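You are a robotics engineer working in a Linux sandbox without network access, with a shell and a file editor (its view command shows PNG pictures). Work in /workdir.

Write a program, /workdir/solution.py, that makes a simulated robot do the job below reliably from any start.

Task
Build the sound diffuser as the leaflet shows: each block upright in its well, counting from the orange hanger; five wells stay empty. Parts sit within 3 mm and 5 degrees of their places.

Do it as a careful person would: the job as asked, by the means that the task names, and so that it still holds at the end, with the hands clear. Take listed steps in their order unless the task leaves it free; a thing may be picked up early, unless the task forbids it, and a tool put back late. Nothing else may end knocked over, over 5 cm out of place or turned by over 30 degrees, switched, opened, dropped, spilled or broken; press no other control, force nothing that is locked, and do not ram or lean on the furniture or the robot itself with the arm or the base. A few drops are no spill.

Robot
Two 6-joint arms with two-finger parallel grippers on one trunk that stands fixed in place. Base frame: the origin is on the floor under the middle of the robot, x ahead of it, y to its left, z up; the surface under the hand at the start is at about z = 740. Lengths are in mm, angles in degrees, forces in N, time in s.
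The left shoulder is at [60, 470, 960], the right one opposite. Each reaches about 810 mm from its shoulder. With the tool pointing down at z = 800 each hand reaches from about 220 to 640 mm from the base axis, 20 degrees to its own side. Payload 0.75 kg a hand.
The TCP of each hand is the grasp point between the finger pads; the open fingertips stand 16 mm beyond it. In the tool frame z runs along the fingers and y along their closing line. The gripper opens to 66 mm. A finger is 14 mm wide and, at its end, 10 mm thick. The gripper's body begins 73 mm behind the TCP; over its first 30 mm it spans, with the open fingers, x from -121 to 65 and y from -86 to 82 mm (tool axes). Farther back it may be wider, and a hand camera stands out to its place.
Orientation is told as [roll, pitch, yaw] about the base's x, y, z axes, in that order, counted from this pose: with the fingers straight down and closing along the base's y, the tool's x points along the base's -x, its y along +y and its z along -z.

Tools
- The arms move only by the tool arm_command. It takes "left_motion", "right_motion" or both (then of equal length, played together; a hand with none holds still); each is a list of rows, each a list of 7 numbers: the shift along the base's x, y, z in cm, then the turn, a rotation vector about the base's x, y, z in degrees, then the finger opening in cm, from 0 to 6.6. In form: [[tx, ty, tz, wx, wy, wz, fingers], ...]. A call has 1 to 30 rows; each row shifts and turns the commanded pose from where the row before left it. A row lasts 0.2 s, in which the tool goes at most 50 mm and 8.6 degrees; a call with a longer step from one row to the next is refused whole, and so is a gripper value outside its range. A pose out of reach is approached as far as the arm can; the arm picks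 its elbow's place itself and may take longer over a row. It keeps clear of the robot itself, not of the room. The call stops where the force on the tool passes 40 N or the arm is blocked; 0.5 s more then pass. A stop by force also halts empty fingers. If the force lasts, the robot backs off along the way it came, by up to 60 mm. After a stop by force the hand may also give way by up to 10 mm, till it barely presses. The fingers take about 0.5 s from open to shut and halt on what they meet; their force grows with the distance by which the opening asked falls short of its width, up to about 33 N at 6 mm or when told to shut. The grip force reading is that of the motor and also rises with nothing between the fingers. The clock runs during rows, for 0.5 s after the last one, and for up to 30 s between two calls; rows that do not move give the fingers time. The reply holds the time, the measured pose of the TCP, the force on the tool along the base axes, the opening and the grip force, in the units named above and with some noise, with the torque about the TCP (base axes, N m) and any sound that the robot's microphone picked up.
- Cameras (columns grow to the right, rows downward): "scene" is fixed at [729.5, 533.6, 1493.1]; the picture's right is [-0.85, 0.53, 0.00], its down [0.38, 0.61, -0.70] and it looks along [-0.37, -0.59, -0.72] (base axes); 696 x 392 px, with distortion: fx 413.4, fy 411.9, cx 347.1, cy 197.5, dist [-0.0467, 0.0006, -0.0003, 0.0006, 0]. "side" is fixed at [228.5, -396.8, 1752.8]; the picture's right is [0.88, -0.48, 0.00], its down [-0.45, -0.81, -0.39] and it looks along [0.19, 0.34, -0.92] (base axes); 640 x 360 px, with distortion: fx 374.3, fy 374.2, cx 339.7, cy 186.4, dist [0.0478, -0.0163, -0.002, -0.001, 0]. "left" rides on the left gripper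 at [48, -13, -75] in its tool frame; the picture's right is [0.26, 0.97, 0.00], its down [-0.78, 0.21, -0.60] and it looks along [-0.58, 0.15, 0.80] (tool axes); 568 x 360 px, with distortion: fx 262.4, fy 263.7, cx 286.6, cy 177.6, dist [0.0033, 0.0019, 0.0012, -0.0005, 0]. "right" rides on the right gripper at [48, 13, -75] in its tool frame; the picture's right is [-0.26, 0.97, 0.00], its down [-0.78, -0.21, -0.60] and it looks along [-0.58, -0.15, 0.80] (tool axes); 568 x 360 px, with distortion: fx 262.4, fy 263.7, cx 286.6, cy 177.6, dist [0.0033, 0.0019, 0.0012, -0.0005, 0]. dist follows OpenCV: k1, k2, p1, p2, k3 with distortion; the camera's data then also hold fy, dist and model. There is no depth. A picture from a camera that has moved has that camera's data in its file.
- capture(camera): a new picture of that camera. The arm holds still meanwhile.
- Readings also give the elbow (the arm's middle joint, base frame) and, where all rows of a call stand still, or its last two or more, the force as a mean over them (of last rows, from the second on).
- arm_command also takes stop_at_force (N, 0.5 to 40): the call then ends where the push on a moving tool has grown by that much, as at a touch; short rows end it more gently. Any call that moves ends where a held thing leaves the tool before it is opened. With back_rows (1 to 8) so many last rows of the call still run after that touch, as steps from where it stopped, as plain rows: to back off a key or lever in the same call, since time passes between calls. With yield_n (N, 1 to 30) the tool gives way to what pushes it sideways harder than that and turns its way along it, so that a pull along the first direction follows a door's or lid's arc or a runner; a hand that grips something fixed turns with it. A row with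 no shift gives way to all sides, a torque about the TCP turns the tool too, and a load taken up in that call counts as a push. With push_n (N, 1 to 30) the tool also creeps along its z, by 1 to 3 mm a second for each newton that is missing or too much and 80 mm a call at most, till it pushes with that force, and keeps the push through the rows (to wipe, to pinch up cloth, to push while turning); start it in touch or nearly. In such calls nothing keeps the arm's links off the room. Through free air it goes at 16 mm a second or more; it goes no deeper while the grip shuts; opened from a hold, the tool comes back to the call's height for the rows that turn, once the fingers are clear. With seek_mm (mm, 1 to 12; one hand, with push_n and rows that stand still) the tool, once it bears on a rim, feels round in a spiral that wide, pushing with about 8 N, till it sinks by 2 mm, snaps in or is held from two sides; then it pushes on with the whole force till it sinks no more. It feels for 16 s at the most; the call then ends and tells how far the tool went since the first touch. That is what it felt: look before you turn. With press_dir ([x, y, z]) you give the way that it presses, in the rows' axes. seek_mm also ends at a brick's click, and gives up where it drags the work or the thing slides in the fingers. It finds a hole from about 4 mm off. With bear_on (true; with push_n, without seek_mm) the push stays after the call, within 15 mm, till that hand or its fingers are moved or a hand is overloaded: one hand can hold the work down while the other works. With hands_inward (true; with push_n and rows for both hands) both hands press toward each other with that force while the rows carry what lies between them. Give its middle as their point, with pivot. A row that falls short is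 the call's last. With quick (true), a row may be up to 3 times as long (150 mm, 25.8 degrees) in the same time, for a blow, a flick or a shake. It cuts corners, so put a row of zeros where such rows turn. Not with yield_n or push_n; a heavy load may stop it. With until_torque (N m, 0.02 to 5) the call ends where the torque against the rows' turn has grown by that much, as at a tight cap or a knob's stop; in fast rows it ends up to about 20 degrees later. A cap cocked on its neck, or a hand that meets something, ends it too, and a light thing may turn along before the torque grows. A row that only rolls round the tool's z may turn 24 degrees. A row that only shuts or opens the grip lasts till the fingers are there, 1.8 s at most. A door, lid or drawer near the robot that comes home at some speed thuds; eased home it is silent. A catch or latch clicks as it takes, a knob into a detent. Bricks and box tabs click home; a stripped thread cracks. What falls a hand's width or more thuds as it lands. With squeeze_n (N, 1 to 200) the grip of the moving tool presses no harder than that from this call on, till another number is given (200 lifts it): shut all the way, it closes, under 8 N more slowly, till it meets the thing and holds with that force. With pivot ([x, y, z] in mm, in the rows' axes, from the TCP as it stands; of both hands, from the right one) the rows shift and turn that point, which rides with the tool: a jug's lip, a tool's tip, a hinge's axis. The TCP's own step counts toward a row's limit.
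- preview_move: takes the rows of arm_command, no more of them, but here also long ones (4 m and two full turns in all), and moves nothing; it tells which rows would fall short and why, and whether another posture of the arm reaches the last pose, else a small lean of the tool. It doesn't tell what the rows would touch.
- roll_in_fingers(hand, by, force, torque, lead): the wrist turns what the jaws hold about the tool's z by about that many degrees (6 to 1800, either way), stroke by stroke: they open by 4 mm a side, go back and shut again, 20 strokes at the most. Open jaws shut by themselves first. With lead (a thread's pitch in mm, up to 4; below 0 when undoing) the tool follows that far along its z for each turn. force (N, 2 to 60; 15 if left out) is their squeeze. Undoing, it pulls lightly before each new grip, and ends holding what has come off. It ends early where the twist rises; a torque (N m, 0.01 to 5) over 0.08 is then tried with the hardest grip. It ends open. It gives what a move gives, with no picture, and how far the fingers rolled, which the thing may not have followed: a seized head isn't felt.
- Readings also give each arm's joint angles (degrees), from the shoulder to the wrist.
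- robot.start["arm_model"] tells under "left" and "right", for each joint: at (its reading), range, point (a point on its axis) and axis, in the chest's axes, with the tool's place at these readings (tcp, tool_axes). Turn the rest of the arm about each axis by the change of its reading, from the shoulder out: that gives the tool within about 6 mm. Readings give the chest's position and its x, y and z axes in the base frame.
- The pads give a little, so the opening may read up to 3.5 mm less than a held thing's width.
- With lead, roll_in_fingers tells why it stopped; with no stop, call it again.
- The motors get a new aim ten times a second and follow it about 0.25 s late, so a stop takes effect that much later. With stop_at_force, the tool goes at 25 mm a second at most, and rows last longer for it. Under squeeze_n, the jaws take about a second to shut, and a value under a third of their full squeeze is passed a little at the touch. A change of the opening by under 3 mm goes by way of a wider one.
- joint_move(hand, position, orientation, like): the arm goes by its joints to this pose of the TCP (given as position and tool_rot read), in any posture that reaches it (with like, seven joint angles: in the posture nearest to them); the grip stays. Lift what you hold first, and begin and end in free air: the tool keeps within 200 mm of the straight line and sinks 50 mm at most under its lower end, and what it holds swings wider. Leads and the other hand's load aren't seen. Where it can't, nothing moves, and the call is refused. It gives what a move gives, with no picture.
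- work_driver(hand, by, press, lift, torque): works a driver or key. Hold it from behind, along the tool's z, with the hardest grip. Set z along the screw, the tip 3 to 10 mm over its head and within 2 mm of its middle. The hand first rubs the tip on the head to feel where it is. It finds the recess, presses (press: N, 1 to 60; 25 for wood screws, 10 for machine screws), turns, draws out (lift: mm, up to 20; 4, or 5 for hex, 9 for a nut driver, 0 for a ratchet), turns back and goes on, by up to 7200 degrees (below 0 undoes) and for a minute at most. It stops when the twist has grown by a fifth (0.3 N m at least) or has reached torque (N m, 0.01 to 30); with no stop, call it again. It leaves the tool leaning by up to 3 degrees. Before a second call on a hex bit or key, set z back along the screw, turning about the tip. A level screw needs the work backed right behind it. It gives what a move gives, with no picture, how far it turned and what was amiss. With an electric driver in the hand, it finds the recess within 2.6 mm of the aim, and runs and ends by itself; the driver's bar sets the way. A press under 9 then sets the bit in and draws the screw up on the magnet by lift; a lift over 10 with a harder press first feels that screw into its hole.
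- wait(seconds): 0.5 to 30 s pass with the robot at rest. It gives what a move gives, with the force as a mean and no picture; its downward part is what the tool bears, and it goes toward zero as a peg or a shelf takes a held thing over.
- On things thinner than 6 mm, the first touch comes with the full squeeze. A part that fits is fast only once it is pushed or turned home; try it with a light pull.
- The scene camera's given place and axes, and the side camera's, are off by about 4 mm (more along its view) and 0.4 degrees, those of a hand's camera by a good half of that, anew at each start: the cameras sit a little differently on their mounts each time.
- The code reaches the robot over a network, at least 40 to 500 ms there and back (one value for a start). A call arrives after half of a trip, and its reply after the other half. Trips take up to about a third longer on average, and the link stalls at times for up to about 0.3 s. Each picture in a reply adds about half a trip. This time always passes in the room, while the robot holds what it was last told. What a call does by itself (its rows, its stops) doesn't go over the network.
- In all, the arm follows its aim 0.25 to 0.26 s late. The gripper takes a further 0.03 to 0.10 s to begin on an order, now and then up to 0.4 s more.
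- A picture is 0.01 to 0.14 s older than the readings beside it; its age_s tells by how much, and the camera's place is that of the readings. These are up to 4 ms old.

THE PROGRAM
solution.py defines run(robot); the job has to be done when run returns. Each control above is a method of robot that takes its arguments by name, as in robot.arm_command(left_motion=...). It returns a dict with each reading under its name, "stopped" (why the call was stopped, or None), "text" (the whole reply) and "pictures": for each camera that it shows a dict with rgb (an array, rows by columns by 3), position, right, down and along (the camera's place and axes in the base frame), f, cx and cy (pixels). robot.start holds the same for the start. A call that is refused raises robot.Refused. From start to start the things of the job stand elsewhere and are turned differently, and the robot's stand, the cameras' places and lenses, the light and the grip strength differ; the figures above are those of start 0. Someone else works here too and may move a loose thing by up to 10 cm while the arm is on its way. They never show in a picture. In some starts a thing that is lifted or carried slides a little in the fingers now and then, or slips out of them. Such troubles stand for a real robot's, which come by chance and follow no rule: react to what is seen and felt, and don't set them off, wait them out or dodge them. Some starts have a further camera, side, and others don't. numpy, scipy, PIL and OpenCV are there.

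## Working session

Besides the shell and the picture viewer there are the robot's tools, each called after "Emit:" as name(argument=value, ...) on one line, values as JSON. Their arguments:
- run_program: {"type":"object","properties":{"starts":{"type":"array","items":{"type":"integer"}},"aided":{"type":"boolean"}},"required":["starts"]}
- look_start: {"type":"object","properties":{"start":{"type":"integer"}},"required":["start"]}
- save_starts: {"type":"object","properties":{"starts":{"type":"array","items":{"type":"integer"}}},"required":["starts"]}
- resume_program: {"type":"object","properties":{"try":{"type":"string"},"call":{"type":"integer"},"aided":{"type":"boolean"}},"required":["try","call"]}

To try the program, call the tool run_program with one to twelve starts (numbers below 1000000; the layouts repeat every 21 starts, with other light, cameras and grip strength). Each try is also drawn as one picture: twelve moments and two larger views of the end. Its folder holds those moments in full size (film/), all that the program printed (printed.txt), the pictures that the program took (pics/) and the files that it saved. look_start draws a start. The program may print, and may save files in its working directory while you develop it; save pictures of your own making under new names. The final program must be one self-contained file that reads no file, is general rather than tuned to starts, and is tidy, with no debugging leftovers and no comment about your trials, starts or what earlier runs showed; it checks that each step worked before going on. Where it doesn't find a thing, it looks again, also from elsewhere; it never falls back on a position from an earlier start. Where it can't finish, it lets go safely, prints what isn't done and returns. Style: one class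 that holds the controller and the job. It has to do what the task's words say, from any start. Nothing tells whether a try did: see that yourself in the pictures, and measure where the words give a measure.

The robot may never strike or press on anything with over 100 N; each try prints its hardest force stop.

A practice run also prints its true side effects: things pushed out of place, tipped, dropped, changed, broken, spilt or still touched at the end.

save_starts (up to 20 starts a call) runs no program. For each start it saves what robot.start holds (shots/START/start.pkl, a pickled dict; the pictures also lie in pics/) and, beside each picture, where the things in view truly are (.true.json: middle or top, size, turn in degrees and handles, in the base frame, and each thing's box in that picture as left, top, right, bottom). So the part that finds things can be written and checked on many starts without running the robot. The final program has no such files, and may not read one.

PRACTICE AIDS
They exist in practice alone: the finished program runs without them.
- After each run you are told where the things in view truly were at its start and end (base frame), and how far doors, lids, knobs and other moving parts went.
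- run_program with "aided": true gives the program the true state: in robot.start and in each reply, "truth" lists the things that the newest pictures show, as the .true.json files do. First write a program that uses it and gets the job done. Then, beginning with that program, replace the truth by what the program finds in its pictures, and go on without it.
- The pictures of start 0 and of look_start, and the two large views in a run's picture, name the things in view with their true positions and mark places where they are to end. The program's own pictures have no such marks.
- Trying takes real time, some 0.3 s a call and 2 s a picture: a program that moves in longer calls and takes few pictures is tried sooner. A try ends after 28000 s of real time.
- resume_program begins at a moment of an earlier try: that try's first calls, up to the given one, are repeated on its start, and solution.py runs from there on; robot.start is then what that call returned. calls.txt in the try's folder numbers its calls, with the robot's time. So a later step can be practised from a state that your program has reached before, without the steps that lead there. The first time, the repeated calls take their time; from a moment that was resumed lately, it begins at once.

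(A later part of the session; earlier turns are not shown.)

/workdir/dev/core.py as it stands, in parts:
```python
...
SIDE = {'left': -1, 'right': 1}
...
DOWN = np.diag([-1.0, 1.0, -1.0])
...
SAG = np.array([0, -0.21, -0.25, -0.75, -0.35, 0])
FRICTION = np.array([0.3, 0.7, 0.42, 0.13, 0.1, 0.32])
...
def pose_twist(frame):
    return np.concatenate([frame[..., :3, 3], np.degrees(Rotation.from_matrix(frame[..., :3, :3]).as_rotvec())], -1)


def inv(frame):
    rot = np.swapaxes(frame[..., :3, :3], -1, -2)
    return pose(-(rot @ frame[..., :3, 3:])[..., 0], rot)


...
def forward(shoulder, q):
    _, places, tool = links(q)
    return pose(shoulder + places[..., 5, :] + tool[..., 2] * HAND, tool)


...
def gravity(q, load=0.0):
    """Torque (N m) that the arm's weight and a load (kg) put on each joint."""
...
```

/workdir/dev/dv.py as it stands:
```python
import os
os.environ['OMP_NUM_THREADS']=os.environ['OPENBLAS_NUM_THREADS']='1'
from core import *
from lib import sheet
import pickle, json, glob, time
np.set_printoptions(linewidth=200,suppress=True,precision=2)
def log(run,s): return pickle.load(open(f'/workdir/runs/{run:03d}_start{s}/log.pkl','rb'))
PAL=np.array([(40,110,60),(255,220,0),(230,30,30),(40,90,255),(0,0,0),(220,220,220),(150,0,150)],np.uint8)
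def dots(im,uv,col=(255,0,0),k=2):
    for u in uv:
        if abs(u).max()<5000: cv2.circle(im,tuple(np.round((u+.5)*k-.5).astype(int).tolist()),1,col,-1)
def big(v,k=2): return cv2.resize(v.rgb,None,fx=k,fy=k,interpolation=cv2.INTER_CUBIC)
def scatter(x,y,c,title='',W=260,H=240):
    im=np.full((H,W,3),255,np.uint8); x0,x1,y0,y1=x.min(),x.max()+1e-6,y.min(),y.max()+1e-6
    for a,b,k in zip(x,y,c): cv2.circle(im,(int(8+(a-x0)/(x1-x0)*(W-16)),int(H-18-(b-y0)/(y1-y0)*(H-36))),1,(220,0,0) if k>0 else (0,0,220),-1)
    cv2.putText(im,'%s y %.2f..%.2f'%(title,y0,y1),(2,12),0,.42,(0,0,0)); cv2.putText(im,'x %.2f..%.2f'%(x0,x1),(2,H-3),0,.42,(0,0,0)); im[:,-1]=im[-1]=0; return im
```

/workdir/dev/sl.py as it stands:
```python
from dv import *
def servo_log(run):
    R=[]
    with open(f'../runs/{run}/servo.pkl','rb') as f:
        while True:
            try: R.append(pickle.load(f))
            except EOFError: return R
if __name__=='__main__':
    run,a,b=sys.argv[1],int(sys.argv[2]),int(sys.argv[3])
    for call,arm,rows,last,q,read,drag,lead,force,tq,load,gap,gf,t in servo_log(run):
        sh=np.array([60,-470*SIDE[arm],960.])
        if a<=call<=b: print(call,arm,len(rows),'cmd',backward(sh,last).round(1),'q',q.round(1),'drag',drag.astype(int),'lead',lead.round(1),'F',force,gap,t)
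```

```bash
cd /workdir/dev; cat > z.py <<'E'
from sl import *
E=[];L=[];R=[];K=[];Z=[]
for run in ('015_start15','015_start16','015_start17','015_start18'):
    for call,arm,rows,last,q,read,drag,lead,force,tq,load,gap,gf,t in servo_log(run)[:330]:
        if len(rows)==30 or force[2]>7: continue
        sh=np.array([60,-470*SIDE[arm],960.]); eff=forward(sh,q+SAG*gravity(q,load)+FRICTION*drag+np.array([0,.35,.55,0,0,0]))
        e=pose_twist(eff@inv(last))[3:]
        if abs(e).max()<2: E.append(e); L.append(last[:3,:3]); R.append(rows); K.append((run,arm,call)); Z.append(abs(rows[:,3:6]).max()<1e-4)
E,L,Z=np.array(E),np.array(L),np.array(Z)
def test(name,f):
    d=np.degrees((f(Rotation.from_matrix(L))*Rotation.from_matrix(L).inv()).as_rotvec()); print(name,d.std(0),np.array([np.corrcoef(d[~Z,i],E[~Z,i])[0,1] for i in range(3)]))
D=Rotation.from_matrix(DOWN)
for nm,B in (('raw',Rotation.identity()),('down',D)):
    test(nm+' quat',lambda r: Rotation.from_quat(np.round((r*B).as_quat(),2))*B)
    test(nm+' rotvec',lambda r: Rotation.from_rotvec(np.round((r*B).as_rotvec(),2))*B)
    test(nm+' rotvecdeg',lambda r: Rotation.from_rotvec(np.round((r*B).as_rotvec(degrees=True)),degrees=True)*B)
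test('mat',lambda r: Rotation.from_matrix(np.round(r.as_matrix(),2)))
same=np.array([K[i][:2]==K[i-1][:2] for i in range(len(K))]); i=np.nonzero(same&~Z)[0]; j=np.nonzero(same&Z)[0]
print('autocorr turning',[np.corrcoef(E[i,k],E[i-1,k])[0,1].round(2) for k in range(3)],'plain',[np.corrcoef(E[j,k],E[j-1,k])[0,1].round(2) for k in range(3)], (E[j]-E[j-1]).std(0))
for n in (1,2,3,5,99):
    T=np.array([r[-n:,3:6].sum(0) for r in R]); T=T/np.maximum(np.linalg.norm(T,axis=1,keepdims=True),0.3); print('last',n,np.array([np.corrcoef(T[~Z,k],E[~Z,k])[0,1] for k in range(3)]))
for lo,hi in ((1e-4,.3),(.3,1),(1,3),(3,8),(8,30),(30,999)):
    m=np.array([lo<np.linalg.norm(r[:,3:6],axis=1).sum()<=hi for r in R])&same; k=np.nonzero(m)[0]; print(lo,hi,m.sum(),E[m].std(0),(E[k]-E[k-1]).std(0))
E
python z.py
```

```text
raw quat [0.34 0.33 0.33] [ 0.   -0.03  0.04]
raw rotvec [0.12 0.16 0.11] [-0.01  0.03 -0.02]
raw rotvecdeg [0.21 0.28 0.19] [-0.04 -0.04 -0.01]
down quat [0.34 0.33 0.33] [ 0.   -0.03  0.04]
down rotvec [0.16 0.16 0.17] [-0.03 -0.02 -0.03]
down rotvecdeg [0.28 0.28 0.29] [-0.03  0.05  0.05]
mat [0.12 0.12 0.13] [-0.01 -0.01  0.03]
autocorr turning [np.float64(0.35), np.float64(0.27), np.float64(0.26)] plain [np.float64(0.88), np.float64(0.68), np.float64(0.74)] [0.18 0.25 0.19]
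last 1 [-0.06 -0.1  -0.2 ]
last 2 [-0.07 -0.11 -0.24]
last 3 [-0.1  -0.11 -0.27]
last 5 [-0.06 -0.17 -0.3 ]
last 99 [-0.07 -0.15 -0.23]
0.0001 0.3 17 [0.16 0.24 0.13] [0.16 0.17 0.15]
0.3 1 41 [0.24 0.23 0.26] [0.38 0.28 0.18]
1 3 205 [0.27 0.28 0.23] [0.28 0.35 0.24]
3 8 134 [0.24 0.24 0.21] [0.29 0.31 0.3 ]
8 30 207 [0.2  0.21 0.16] [0.25 0.24 0.24]
30 999 386 [0.21 0.19 0.18] [0.28 0.27 0.23]
```

```bash
cd /workdir/dev; wc -l src/*.py; cat src/a_geometry.py
```

```text
  273 src/a_geometry.py
  318 src/b_vision.py
  445 src/c_class.py
  354 src/d_job.py
 1390 total
"""Builds the sound diffuser: twenty blocks go upright into the wells of the frame, as the leaflet shows.

Each arm is calibrated on the frame's lattice with its own camera, so all places are known relative to the frame.
Lengths are in mm and angles in degrees; poses are 4 x 4 matrices.
"""
from functools import partial
from itertools import product
from types import SimpleNamespace as Record

import cv2
import numpy as np
from scipy.ndimage import gaussian_filter1d
from scipy.optimize import least_squares
from scipy.spatial.transform import Rotation

# The job: colours in the leaflet's order, and its plan from above, the hanger's row first.
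HEIGHT = {'yellow': 30.0, 'red': 55.0, 'blue': 80.0, 'black': 105.0}
PLAN = (('blue', None, 'red', 'black', 'yellow'),
        ('yellow', 'black', 'blue', None, 'red'),
        ('black', 'red', None, 'yellow', 'blue'),
        (None, 'blue', 'yellow', 'red', 'black'),
        ('red', 'yellow', 'black', 'blue', None))
WELLS = {colour: [(row, line.index(colour)) for row, line in enumerate(PLAN)] for colour in HEIGHT}
WIDTH, ROUNDING = 38.0, 2.0
PITCH, WALL, DEPTH = 42.2, 3.0, 11.0
TABLE, RIM = 740.0, 769.0
# The frame and its hanger as boxes; the frame's origin lies at the height of its rim.
FRAME_CENTRES = np.array([(0, 0, -14.5), (119, 0, -14.5)])
FRAME_HALVES = np.array([(107, 107, 14.5), (12, 21, 14.5)])

# Hands and their loads travel above this height.
FLOOR = 880.0

# A block enters its well lowest corner first: how it leans, how far back from the well's corner it starts, how deep it dips.
LEAN, SET_BACK, DIP = 4.0, 2.0, 2.5

# How often the job is taken up again after a trouble.
TROUBLES = 16

# The map of the table.
CELL = 4.0
GRID = np.stack(np.meshgrid(np.arange(200, 1000, CELL), np.arange(-700, 700, CELL), [TABLE], indexing='ij'), -1)[:, :, 0]

# The robot.
SIDE = {'left': -1, 'right': 1}
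UPPER_ARM, FOREARM, HAND = np.array([60.0, 0.0, 300.0]), 300.0, 199.7
REACH = 603.5
OPEN, AJAR, SHUT = 66.0, 54.0, 28.0
DOWN = np.diag([-1.0, 1.0, -1.0])
FINGER = np.array([(x, y, z) for z, xs, ys in ((16, (-5, 5), (0, 5)), (-35, (-18, 19), (0, 24)), (-55, (-20, 28), (0, 27)))
                   for x in xs for y in ys], float)
# For keeping clear: sections through a finger (z, x from, x to, thickness), and boxes round the rail, two cameras and the wrist.
FINGER_SECTIONS = ((16, -7, 7, 10), (0, -10, 10, 14), (-17, -14, 15, 19), (-35, -19, 20, 24), (-73, -24, 32, 28))
HAND_BOXES = (((-27, 27), (-88, 88), (-106, -71)), ((25, 66), (-29, 29), (-106, -71)),
              ((-124, -25), (-30, 30), (-160, -88)), ((-40, 40), (-48, 48), (-240, -100)))
# Spread of an arm's errors: joint offsets, bending per N m, place and lean of its foot, camera place and turn on its mount.
ERROR_SPREAD = np.r_[[4.0] * 6, [0.6] * 4, [12.0] * 3, [0.6] * 2, 2.0, 2.0, 5.0, [0.25] * 3]

# How far each soft joint's order must lead it: per N m of gravity, and against friction.
SAG = np.array([0, -0.21, -0.25, -0.75, -0.35, 0])
FRICTION = np.array([0.3, 0.7, 0.42, 0.13, 0.1, 0.32])

# Postures for looking at the frame: heading toward the other arm's side, tilt and height of the TCP.
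CALIBRATION = ((45, 0, 1010), (45, -18, 990), (0, 0, 960), (-30, 10, 930), (0, 30, 915), (20, -10, 910), (45, 35, 950),
               (45, 15, 905), (90, 30, 915), (90, 0, 960), (120, 0, 920), (70, -10, 905))

# Looks over the table: ahead of the frame, toward the arm's own side, heading toward the other side, tilt.
SURVEY = ((-150, 50, 15, 5), (-130, 130, 80, -5), (-150, 280, 0, 0), (-110, 330, -55, 0), (40, 300, -45, 0), (170, 330, 0, 0),
          (20, 250, 40, -10), (180, 130, 20, 5))

# Looks at the frame past a held block: heading, tilt and how far to the side of the picture the frame lies.
GLANCES = ((-10, 0, 0.62), (20, 0, 0.62), (90, 0, -0.62), (-35, 5, 0.62), (60, -10, -0.62))

# Looks down between the blocks in the frame: where at, and with what heading.
INSPECTION = ((-60, 60, 20), (-60, -60, 20), (60, -60, 45), (60, 60, 45))

# Grips that the planner weighs, and what it charges for setting a block down on the way or moving another one aside.
# A block that is gripped askew turns square as the fingers close, which brings far ones within reach.
TILTS = np.r_[-50:-20:10, -20:45:5, 45:63:2.5, 65, 70]
SKEWS = (0, -10, 10, -20, 20)
RELAY_COST, BLOCKER_COST, SKEW_COST = 2.0, 2.6, 0.07

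# Doubt about a block's pose along and about its own axes.
STANDING = (8, 8, 0.5, 0.01, 0.01, 15)
FALLEN = (8, 8, 8, 10, 10, 10)
GRIPPED = (4, 2, 2, 0.2, 0.3, 0.5)
HELD = (3, 0.3, 3, 0.2, 3, 0.3)
SEATED = (1.5, 1.5, 5, 3, 3, 2)

# The turns that leave a block as it is.
SYMMETRIES = np.array([[[cos, -sin * flip, 0, 0], [sin, cos * flip, 0, 0], [0, 0, flip, 0], [0, 0, 0, 1]]
                       for flip in (1, -1) for cos, sin in ((1, 0), (0, 1), (-1, 0), (0, -1))], float)

MAT, OTHER, HIDDEN = 0, 5, 6
LABEL = {colour: index + 1 for index, colour in enumerate(HEIGHT)}


# ---------------------------------------------------------------------------------------------------- geometry

def spin(axis, angle):
    """Rotation matrices about a coordinate axis."""
    angle = np.radians(angle)
    i, j = (axis + 1) % 3, (axis + 2) % 3
    rot = np.zeros(np.shape(angle) + (3, 3))
    rot[..., axis, axis] = 1
    rot[..., i, i] = rot[..., j, j] = np.cos(angle)
    rot[..., j, i] = np.sin(angle)
    rot[..., i, j] = -np.sin(angle)
    return rot


def pose(place=(0, 0, 0), rot=np.eye(3)):
    out = np.zeros(np.broadcast_shapes(np.shape(place)[:-1], rot.shape[:-2]) + (4, 4))
    out[..., :3, :3], out[..., :3, 3], out[..., 3, 3] = rot, place, 1
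    return out


def twist_pose(twist):
    """Pose from a shift and a rotation vector."""
    twist = np.asarray(twist, float)
    return pose(twist[..., :3], Rotation.from_rotvec(np.radians(twist[..., 3:])).as_matrix())


def pose_twist(frame):
    return np.concatenate([frame[..., :3, 3], np.degrees(Rotation.from_matrix(frame[..., :3, :3]).as_rotvec())], -1)


def inv(frame):
    rot = np.swapaxes(frame[..., :3, :3], -1, -2)
    return pose(-(rot @ frame[..., :3, 3:])[..., 0], rot)


def carry(frame, points):
    return np.asarray(points, float) @ np.swapaxes(frame[..., :3, :3], -1, -2) + frame[..., None, :3, 3]


def raised(frame, height):
    return pose(np.multiply.outer(height, (0, 0, 1))) @ frame


def tool_rot(yaw, tilt):
    """Fingers closing on a level line and leaning by tilt toward the heading yaw."""
    return spin(2, yaw) @ spin(1, -np.asarray(tilt, float)) @ DOWN


def between(start, end, share):
    """Poses on the straight way from start to end."""
    turn = Rotation.from_matrix(end[:3, :3] @ start[:3, :3].T).as_rotvec()
    return pose(start[:3, 3] + share[:, None] * (end[:3, 3] - start[:3, 3]),
                Rotation.from_rotvec(share[:, None] * turn).as_matrix() @ start[:3, :3])


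def eased(count):
    return (1 - np.cos(np.pi * np.arange(1, count + 1) / count)) / 2


def grasp(colour, tilt):
    """Pose of the tool in an upright block's frame, gripping its top above the next lower colour."""
    depth = 15.0 if colour == 'yellow' else 20.0
    cos, sin = np.cos(np.radians(tilt)), np.sin(np.radians(tilt))
    back = 7 * sin + np.clip(0.6 * (np.asarray(tilt) - 30), 0, 9)
    return pose(np.stack([-back, 0 * back, HEIGHT[colour] / 2 - depth + 16 * cos + 6 * abs(sin)], -1), tool_rot(0, tilt))


def heading(frame):
    return np.degrees(np.arctan2(frame[..., 1, 0], frame[..., 0, 0]))


def box_corners(half):
    return np.array(list(product((-1, 1), repeat=3))) * half


def half_size(colour):
    return np.array([WIDTH, WIDTH, HEIGHT[colour]]) / 2


def corners_of(block):
    return carry(block.pose, box_corners(half_size(block.colour)))


def in_well(well, colour, quarter=0, corner=(0, 0), back=0.0, depth=DEPTH, lean=0.0):
    """Pose of a block on the frame, leaning over one lower corner that lies back from its place and depth under the rim."""
    toward = np.r_[corner, 0]
    tip = np.r_[(2 - np.array(well)) * PITCH + np.multiply(corner, WIDTH / 2 - back), -depth]
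    return (twist_pose(np.r_[tip, -lean * toward[1], lean * toward[0], 0])
            @ pose((0, 0, HEIGHT[colour] / 2) - toward * WIDTH / 2, spin(2, 90 * np.asarray(quarter))))


def hand_parts(opening):
    """The corners of convex bodies that enclose the hand, in the tool's frame."""
    rings = [[(x, opening / 2 + y, z) for x in xs for y in (0, thick)] for z, *xs, thick in FINGER_SECTIONS]
    finger = np.array([lower + upper for lower, upper in zip(rings, rings[1:])])
    return np.concatenate([finger, finger * [1, -1, 1], [list(product(*box)) for box in HAND_BOXES]])


def box_gaps(tools, parts, boxes, halves):
    """Gap between the hand at each of its poses and each box, at least."""
    local = inv(boxes) @ tools[:, None]
    gaps = np.full(local.shape[:2], 99.0)
    near = np.linalg.norm(local[..., :3, 3] - 80 * local[..., :3, 2], axis=-1) < 190 + np.linalg.norm(halves, axis=1)
    local, half = local[near], halves[near.nonzero()[1], None]
    points = carry(local, parts.swapaxes(0, 1).reshape(-1, 3)).reshape(len(local), 8, len(parts), 3)
    centre, extent = inv(local)[:, None, :3, 3], half @ abs(local[:, :3, :3])
    gaps[near] = np.max([points.min(1) - half, -half - points.max(1),
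                         parts.min(1) - centre - extent, centre - extent - parts.max(1)], axis=(0, 3)).min(1)
    return gaps


# -------------------------------------------------------------------------------------------------- kinematics

def links(q):
    """Joint axes and joint places relative to the shoulder, and the tool's rotation."""
    waist = spin(2, q[..., 0])
    upper = waist @ spin(1, q[..., 1])
    fore = upper @ spin(1, q[..., 2])
    rolled = fore @ spin(2, q[..., 3])
    tool = rolled @ spin(1, q[..., 4]) @ spin(2, q[..., 5])
    elbow = upper @ UPPER_ARM
    wrist = elbow + fore[..., 2] * FOREARM
    axes = np.stack([waist[..., 2], waist[..., 1], waist[..., 1], fore[..., 2], rolled[..., 1], tool[..., 2]], -2)
    return axes, np.stack([0 * elbow, 0 * elbow, elbow, wrist, wrist, wrist], -2), tool


def forward(shoulder, q):
    _, places, tool = links(q)
    return pose(shoulder + places[..., 5, :] + tool[..., 2] * HAND, tool)


def arm_angles(wrist):
    """Waist, shoulder and elbow angles for a place of the wrist relative to the shoulder, elbow up."""
    upper, kink = np.linalg.norm(UPPER_ARM), np.arctan2(UPPER_ARM[0], UPPER_ARM[2])
    bend = np.arccos(np.clip(((wrist ** 2).sum(-1) - upper ** 2 - FOREARM ** 2) / (2 * upper * FOREARM), -1, 1))
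    lean = np.arctan2(np.hypot(wrist[..., 0], wrist[..., 1]), wrist[..., 2])
    lean = lean - np.arctan2(FOREARM * np.sin(bend), upper + FOREARM * np.cos(bend))
    return np.degrees(np.stack([np.arctan2(wrist[..., 1], wrist[..., 0]), lean - kink, bend + kink], -1))


def backward(shoulder, tool):
    q = arm_angles(tool[..., :3, 3] - tool[..., :3, 2] * HAND - shoulder)
    rest = np.swapaxes(spin(2, q[..., 0]) @ spin(1, q[..., 1] + q[..., 2]), -1, -2) @ tool[..., :3, :3]
    wrist = [np.arctan2(rest[..., 1, 2], rest[..., 0, 2]), np.arccos(np.clip(rest[..., 2, 2], -1, 1)),
             np.arctan2(rest[..., 2, 1], -rest[..., 2, 0])]
    return np.concatenate([q, np.degrees(np.stack(wrist, -1))], -1)


def gravity(q, load=0.0):
    """Torque (N m) that the arm's weight and a load (kg) put on each joint."""
    axes, places, tool = links(q)
    elbow, wrist = places[..., 2, :], places[..., 3, :]
    masses = ((0.8, elbow / 2, 2), (0.75, 0.4 * elbow + 0.6 * wrist, 3), (0.9, wrist + tool @ [-15.0, 0, 90], 6),
              (np.asarray(load)[..., None], wrist + tool[..., 2] * HAND, 6))
    return sum(mass * (np.cross(centre[..., None, :] - places, [0, 0, -9.81e-3]) * axes).sum(-1) * (np.arange(6) < count)
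               for mass, centre, count in masses)


def joint_errors(errors, q, load):
    return errors[:6] + np.r_[0, errors[6:10], 0] * gravity(q + errors[:6], load)


def foot(shoulder, errors):
    return twist_pose(np.r_[shoulder + errors[10:13], errors[13:15], 0])


def correction(shoulder, errors, q, load):
    """What takes a pose as the motors read it to the true one."""
    return foot(shoulder, errors) @ forward(0, q + joint_errors(errors, q, load)) @ inv(forward(shoulder, q))


def jacobian(shoulder, q, frame):
    """Twist of a frame that rides on the tool, in its own axes, for one degree of each joint."""
    axes, places, _ = links(q)
    rot = frame[:3, :3]
    return np.r_[(np.radians(np.cross(axes, frame[:3, 3] - shoulder - places)) @ rot).T, (axes @ rot).T]
```

```bash
cd /workdir/dev; cat src/b_vision.py
```

```text
# ------------------------------------------------------------------------------------------------------ vision

def camera_pose(picture):
    u, _, vt = np.linalg.svd(np.array([picture['right'], picture['down'], picture['along']], float).T)
    return pose(picture['position'], u @ vt)


def undistorted(picture):
    lens = np.array([[picture['f'], 0, picture['cx']], [0, picture.get('fy', picture['f']), picture['cy']], [0, 0, 1]])
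    rgb = np.ascontiguousarray(picture['rgb'])
    maps = cv2.initUndistortRectifyMap(lens, np.array(picture.get('dist', [0] * 5), float), None, lens,
                                       rgb.shape[1::-1], cv2.CV_32FC1)
    return cv2.remap(rgb, *maps, cv2.INTER_CUBIC, borderMode=cv2.BORDER_REPLICATE), lens


def to_pixels(view, local):
    return local[..., :2] / np.maximum(local[..., 2:], 1.0) * np.diag(view.lens)[:2] + view.lens[:2, 2]


def project(view, points):
    return to_pixels(view, (points - view.pose[:3, 3]) @ view.pose[:3, :3])


def sample(image, pixels, outside=None):
    """Interpolated values of an image; with outside, the nearest values and that one beyond the border."""
    flat = np.clip(pixels, -1e4, 1e4).reshape(-1, 2).astype(np.float32)
    padded = np.r_[flat, np.zeros((1024 - len(flat) % 1024, 2), np.float32)].reshape(-1, 1024, 2)
    if outside is None:
        values = cv2.remap(image, padded, None, cv2.INTER_LINEAR, borderMode=cv2.BORDER_REPLICATE)
    else:
        values = cv2.remap(image, padded, None, cv2.INTER_NEAREST, borderValue=outside)
    return values.reshape((-1,) + image.shape[2:])[:len(flat)].reshape(pixels.shape[:-1] + image.shape[2:])


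def on_map(layer, points):
    return sample(layer.astype(np.float32), ((points[..., :2] - GRID[0, 0, :2]) / CELL)[..., ::-1])


def disc(radius):
    return cv2.getStructuringElement(cv2.MORPH_ELLIPSE, (2 * int(radius / CELL) + 1,) * 2)


def paint(image, view, points, value):
    """Fills the outline of a convex body."""
    hull = cv2.convexHull(np.round(np.clip(project(view, points), -2e4, 2e4) * 8).astype(np.int32))
    cv2.fillConvexPoly(image, hull, value, shift=3)


def log_colours(rgb):
    return np.log(cv2.GaussianBlur(rgb.astype(np.float32), (0, 0), 0.8) + 3)


def mat_samples(rgb):
    colours = log_colours(rgb)[::4, ::4].reshape(-1, 3)
    red, green, blue = colours.T
    return colours[(red < green - 0.04) & (blue < green - 0.05) & (green > 3.6) & (green < 5.3)]


def classify(rgb, mat):
    """Labels each pixel by its colour relative to that of the green mat."""
    colours = log_colours(rgb) - mat
    light = colours[..., 1]
    red, blue = colours[..., 0] - light, colours[..., 2] - light
    labels = np.full(light.shape, OTHER, np.uint8)
    labels[(abs(red) < 0.13) & (abs(blue) < 0.15) & (light < 0.45)] = MAT
    labels[(light < -0.9) | ((red > 0.13) & (blue > -0.15) & (light < 0.05))] = LABEL['black']
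    labels[(blue < -0.33) & (red > 0) & (red < 0.6)] = LABEL['yellow']
    labels[(red > 0.6) & (blue > -0.38)] = LABEL['red']
    labels[(blue > 0.25) & (blue > red + 0.2)] = LABEL['blue']
    return labels


def hidden_by(eye, points, blocks):
    """Which points lie behind one of the blocks."""
    hidden = np.zeros(len(points), bool)
    for block in blocks:
        back, half = inv(block.pose), half_size(block.colour) + 1.0
        start = carry(back, [eye])
        way = carry(back, points) - start + 1e-9
        near, far = (-np.sign(way) * half - start) / way, (np.sign(way) * half - start) / way
        hidden |= np.maximum(near.max(1), 0) < np.minimum(far.min(1), 1)
    return hidden


def lattice_edges(eye):
    """Points on the edges of the frame's walls that show from eye, their tangents and their ways toward the dark."""
    axis, line, face, cell, along, low = np.array(list(product(
        (0, 1), np.arange(-2.5, 3), (-1, 1), range(-2, 3), np.array([-0.28, 0, 0.28]) * PITCH, (0, 1)))).T
    across, tangent = np.eye(3)[axis.astype(int)], np.eye(3)[1 - axis.astype(int)]
    points = across * (line * PITCH + face * WALL / 2)[:, None] + tangent * (cell * PITCH + along)[:, None]
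    points[:, 2] = -DEPTH * low
    rise = (eye - points) * DEPTH / (eye - points)[:, 2:]
    out = (rise * across).sum(1) * face
    sharp = np.linalg.norm(eye - points, axis=1) * np.hypot(out, DEPTH) / DEPTH < 280
    floor_shows = (abs(line + 0.1 * face) < 2.5) & (out > 2.5) & (out < 35) & (abs((rise * tangent).sum(1) + along) < 17)
    keep = np.where(low, floor_shows, sharp | (out > 0))
    return points[keep], tangent[keep], (across * (face * (1 - 2 * low))[:, None])[keep], np.ones(keep.sum(), bool)


def block_edges(half, eye):
    """Points on a block's rounded edges that show from eye, their tangents, their ways outward, and which are on the outline."""
    parts = []
    for axis, a, b in product(range(3), (-1, 1), (-1, 1)):
        tangent, first, second = np.roll(np.eye(3), -axis, 0) * [[1], [a], [b]]
        centre = (first + second) * (half - ROUNDING)
        shown = [(eye - centre) @ face > ROUNDING for face in (first, second)]
        if any(shown):
            bulge = first + second if all(shown) else np.cross(tangent, eye - centre)
            bulge = bulge / np.linalg.norm(bulge) * np.sign(bulge @ (first + second))
            along = np.linspace(3 - half[axis], half[axis] - 3, int(half[axis] / 1.5))[:, None]
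            common = np.r_[tangent, first - second if all(shown) else bulge, not all(shown)]
            parts.append(np.c_[centre + ROUNDING * bulge + along * tangent, np.tile(common, (len(along), 1))])
    table = np.concatenate(parts)
    return table[:, :3], table[:, 3:6], table[:, 6:9], table[:, 9] > 0


def edge_sites(view, frame, edges, others):
    """Where a body's edges should be in a picture, leaving out those that are hidden."""
    points, tangents, ways, outline = edges(carry(inv(frame), [view.pose[:3, 3]])[0])
    world = carry(frame, points)
    pixels = project(view, world)
    tangent = project(view, carry(frame, points + 0.5 * tangents)) - pixels
    normal = tangent[:, ::-1] * [-1, 1] / (np.linalg.norm(tangent, axis=1, keepdims=True) + 1e-9)
    normal *= np.sign(((project(view, carry(frame, points + 0.5 * ways)) - pixels) * normal).sum(1, keepdims=True))
    keep = ((world - view.pose[:3, 3]) @ view.pose[:3, 2] > 15) & (sample(view.labels, pixels, HIDDEN) != HIDDEN)
    keep[keep] = ~hidden_by(view.pose[:3, 3], world[keep], others)
    return points[keep], pixels[keep], normal[keep], outline[keep]


def edge_offsets(image, pixels, normal, reach):
    """Offset and strength of the strongest edge across each site: a fall in a grey image, any step in a coloured one."""
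    steps = np.arange(-reach - 1, reach + 1.01, 0.5)
    grid = (pixels[:, None, None] + normal[:, None, None] * steps[:, None, None]
            + (normal[:, ::-1] * [-1, 1])[:, None, None] * np.arange(-2, 3)[:, None])
    slope = -2 * gaussian_filter1d(sample(image, grid).mean(2), 1.2, axis=1, order=1, mode='nearest')
    if slope.ndim == 3:
        slope = np.linalg.norm(slope, axis=2)
    best, rows = slope[:, 2:-2].argmax(1) + 2, np.arange(len(slope))
    before, peak, after = slope[rows, best - 1], slope[rows, best], slope[rows, best + 1]
    offset = steps[best] + 0.5 * np.clip(0.5 * (before - after) / np.minimum(before - 2 * peak + after, -1e-6), -1, 1)
    return offset, peak * ((peak >= before) & (peak >= after))


def align(frame, spread, edges, views, stages, others):
    """Fits a body's pose to its edges in the views.

    spread is the doubt about frame along and about its own axes. Each stage is (one image per view, reach in pixels,
    strength of a clear edge). Bright things look a little larger than they are, so that is fitted as well.
    """
    prior, back, swell = np.diag(1 / np.r_[spread, 0.5] ** 2), inv(frame), 0.0
    fit = Record(pose=frame, cov=np.diag(np.square(spread)), shown=0, matched=0)
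    for images, reach, clear in stages:
        sites, fit.shown, fit.matched = [], 0, 0
        for view, image in zip(views, images):
            points, pixels, normal, outline = edge_sites(view, fit.pose, edges, others)
            use = outline | (image.ndim == 3)
            if use.any():
                offset, strength = edge_offsets(image, pixels[use], normal[use], reach)
                sites.append((view, points[use], normal[use], (pixels[use] * normal[use]).sum(1) + offset,
                              np.minimum(strength / clear, 1) * (strength > clear / 4), outline[use]))
        if not sites:
            return fit
        weight, outline = (np.concatenate([site[k] for site in sites]) for k in (4, 5))
        for _ in range(4):
            frames = fit.pose @ twist_pose(np.r_[np.zeros((1, 6)), 0.01 * np.eye(6)])
            gaps = np.concatenate([found - (project(view, carry(frames, points)) * normal).sum(-1)
                                   for view, points, normal, found, _, _ in sites], 1)
            gap, slope = gaps[0] - swell * outline, np.c_[(gaps[0] - gaps[1:]).T / 0.01, outline]
            trust = weight / (1 + (4 * gap / reach) ** 2) / 0.6 ** 2
            cov = np.linalg.inv(slope.T @ (slope * trust[:, None]) + prior)
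            step = cov @ (slope.T @ (trust * gap) - prior @ np.r_[pose_twist(back @ fit.pose), swell])
            fit.pose, fit.cov, swell = fit.pose @ twist_pose(step[:6]), cov[:6, :6], swell + step[6]
        fit.shown, fit.matched = len(gap), int(((abs(gap) < 0.8) & (weight > 0)).sum())
    return fit


def frame_from_above(view):
    """Best match of the empty frame in a fixed camera's picture: score and pose."""
    cell, span = 2.0, 75
    xs, ys = np.arange(150, 820, cell), np.arange(-450, 450, cell)
    plan = sample(view.rgb.min(2).astype(np.float32), project(view, np.dstack([*np.meshgrid(xs, ys, indexing='ij'),
                                                                              np.full((len(xs), len(ys)), RIM)])))
    grid = np.dstack(np.meshgrid(*[np.arange(-span, span + 1) * cell] * 2, indexing='ij'))
    best = (-1.0, None)
    for yaw in np.arange(-44, 46, 2.0):
        local = grid @ spin(2, yaw)[:2, :2]
        off_wall = abs(local % PITCH - PITCH / 2).min(2)
        template = (abs(local).max(2) < 2.5 * PITCH + WALL / 2) * (0.6 + np.exp(-off_wall ** 2 / 8))
        _, score, _, (j, i) = cv2.minMaxLoc(cv2.matchTemplate(plan, template.astype(np.float32), cv2.TM_CCOEFF_NORMED))
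        if score > best[0]:
            best = (score, pose((xs[i + span], ys[j + span], RIM), spin(2, yaw)))
    return best


def lattice_lines(*places):
    return PITCH * np.array([(place, along)[::order] + (0,) for order, place, along
                             in product((1, -1), places, np.arange(-2.25, 2.5, 0.5))])


def search_lattice(view, frame, cov, blocks, rng):
    """Rough pose of the frame and the blocks in it in a hand's picture, by a narrowing random search within the doubt cov."""
    grey = cv2.GaussianBlur(view.rgb.min(2).astype(np.float32), (0, 0), 0.7)
    ridges = cv2.morphologyEx(grey, cv2.MORPH_TOPHAT, np.ones((9, 9), np.uint8)) * (view.labels == OTHER)
    ridges = np.minimum(ridges / (np.percentile(ridges[view.labels == OTHER], 85) + 1), 1).astype(np.float32)
    pale = (view.labels == OTHER).astype(np.float32) - (view.labels == MAT)
    cues = [(ridges, lattice_lines(*np.arange(-2.5, 3))), (pale, lattice_lines(-2.3, 2.3)), (-pale, lattice_lines(-2.75, 2.75))]
    cues = [(image, points[~hidden_by(view.pose[:3, 3], carry(frame, points), blocks)]) for image, points in cues]
    for block in blocks:
        top = carry(inv(frame) @ block.pose, box_corners((13, 13, HEIGHT[block.colour] / 2))[1::2])
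        cues.append((2 * (view.labels == LABEL[block.colour]).astype(np.float32), top))
    root, eye = np.linalg.cholesky(cov), inv(view.pose)
    best = np.zeros((1, 6))
    for scale, count, keep, blur, share in ((1.2, 4000, 30, 6, 0), (0.3, 100, 30, 3, 1), (0.15, 100, 20, 2, 2),
                                            (0.08, 100, 10, 1.5, 3), (0.04, 100, 3, 1, 4), (0.015, 100, 1, 1, 4)):
        tries = (best[:, None] + scale * rng.normal(size=(len(best), count, 6))).reshape(-1, 6)
        local = eye @ frame @ twist_pose(tries @ root.T)
        scores = [sample(cv2.GaussianBlur(image, (0, 0), blur), to_pixels(view, carry(local, points))).sum(1) for image, points in cues]
        best = tries[np.argsort(0.5 * (tries ** 2).sum(1) - share * scores[0] - sum(scores[1:]))[:keep]]
    return frame @ twist_pose(best[0] @ root.T)


def fit_lattice(view, frame, spread, others):
    grey = [view.rgb.mean(2, dtype=np.float32)]
    return align(frame, spread, lattice_edges, [view], [(grey, reach, 15) for reach in (4, 2.5, 1.5, 1.5)], others)


def outline_votes(block, views, others):
    """How many points on a block's outline the pictures bear out, and how many they speak against."""
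    own, agree, deny = LABEL[block.colour], 0, 0.0
    for view in views:
        _, pixels, normal, outline = edge_sites(view, block.pose, partial(block_edges, half_size(block.colour)), others)
        inner, outer = (sample(view.labels, (pixels + step * normal)[outline], HIDDEN) for step in (-2.5, 2.5))
        agree += ((inner == own) & (outer != own)).sum()
        deny += ((inner == MAT) | (inner == OTHER)).sum() + 0.3 * ((inner != HIDDEN) & ((inner != own) | (outer == own))).sum()
    return agree, deny


def fit_block(block, spread, views, others, reaches=(6, 3)):
    """Fits a block first to its colour's outline and then to its edges; sure tells if the pictures bear the fit out."""
    masks = [cv2.GaussianBlur((view.labels == LABEL[block.colour]).astype(np.float32), (0, 0), 0.7) for view in views]
    colours = [np.sqrt(view.rgb.astype(np.float32)) for view in views]
    stages = [(masks, reach, 0.25) for reach in reaches] + [(colours, 2, 0.6), (colours, 1.5, 0.6)]
    edges = partial(block_edges, half_size(block.colour))
    fit = align(block.pose, spread, edges, views, stages, others)
    sites = [(view, edge_sites(view, fit.pose, edges, others)) for view in views]
    inner = np.array([label for view, site in sites for label in sample(view.labels, site[1] - 2.5 * site[2], HIDDEN)])
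    fit.coloured = (inner == LABEL[block.colour]).sum() / max((inner != HIDDEN).sum(), 1)  #DBG
    fit.sure = (inner == LABEL[block.colour]).sum() > 0.7 * (inner != HIDDEN).sum() and fit.matched > max(12, 0.45 * fit.shown)
    return fit


def sees(view, point, margin=0):
    local = (point - view.pose[:3, 3]) @ view.pose[:3, :3]
    pixel = to_pixels(view, local)
    return local[2] > 15 and (pixel > -margin).all() and (pixel < np.add(view.labels.shape[::-1], margin)).all()


def worth_of(colour):
    """How much each label speaks for a block of this colour."""
    worth = np.zeros(HIDDEN + 1, np.float32)
    worth[[LABEL[colour], MAT, OTHER]] = 1, -2, -1
    return worth


def likely_places(views, colour, heights, allowed, count):
    """Places on the map where most pictures show this colour at all these heights."""
    levels = []
    for z in heights:
        labels = np.array([sample(view.labels, project(view, GRID[allowed] + [0, 0, z]), HIDDEN) for view in views])
        levels.append(worth_of(colour)[labels].sum(0) / ((labels != HIDDEN).sum(0) + 1.5))
    score = np.zeros(allowed.shape, np.float32)
    score[allowed] = np.min(levels, 0) + levels[-1]
    score = cv2.blur(score, (7, 7))
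    for _ in range(count):
        best = GRID[np.unravel_index(score.argmax(), score.shape)]
        if score.max() < 0.1:
            break
        yield best + [0, 0, np.mean(heights)]
        score[np.linalg.norm(GRID - best, axis=2) < 30] = -1


def nearest_views(views, point):
    return sorted((view for view in views if sees(view, point)), key=lambda view: np.linalg.norm(view.pose[:3, 3] - point))[:10]


def likeness(views, colour, poses):
    """How well the pictures' colours agree with a block at each of these poses."""
    probes = np.array([way for way in product((-1, 0, 1), repeat=3) if any(way[:2])]) * (half_size(colour) - 2)
    return sum(worth_of(colour)[sample(view.labels, project(view, carry(poses, probes)), HIDDEN)].sum(1) for view in views)


def fitted(colour, start, spread, views, others):
    block = Record(colour=colour, pose=start, well=None, spread=spread)
    block.pose = fit_block(block, spread, views, others).pose
    block.votes = outline_votes(block, views, others)
    return block


def find_standing(views, colour, place, others):
    """The upright block that fits the pictures best near a place."""
    centre = np.r_[place[:2], TABLE + HEIGHT[colour] / 2]
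    views = nearest_views(views, centre)
    tries = twist_pose([(*(centre + (x, y, 0)), 0, 0, yaw) for x, y, yaw in product(*[np.arange(-8, 9, 2)] * 2, range(0, 90, 10))])
    return fitted(colour, tries[likeness(views, colour, tries).argmax()], STANDING, views, others)


def find_fallen(views, colour, place, others, rng):
    """The block in any pose that fits the pictures best near a place, by a narrowing random search."""
    views = nearest_views(views, place)
    lying = rng.random(3000) < 0.75
    best = pose(place + np.outer(~lying, (0, 0, HEIGHT[colour] - WIDTH)) / 2, spin(2, rng.uniform(0, 180, 3000)) @ spin(1, 90.0 * lying))
    for scale, count, keep in ((10, 2, 30), (5, 100, 20), (3, 100, 10), (1.5, 100, 3), (0.8, 100, 1)):
        tries = (best[:, None] @ twist_pose(scale * rng.normal(size=(len(best) * count, 6))).reshape(-1, count, 4, 4)).reshape(-1, 4, 4)
        tries = tries[carry(tries, box_corners(half_size(colour)))[..., 2].min(1) > TABLE - 2 - scale]
        best = tries[np.argsort(-likeness(views, colour, tries))[:keep]]
    return fitted(colour, best[0], FALLEN, views, others)
```

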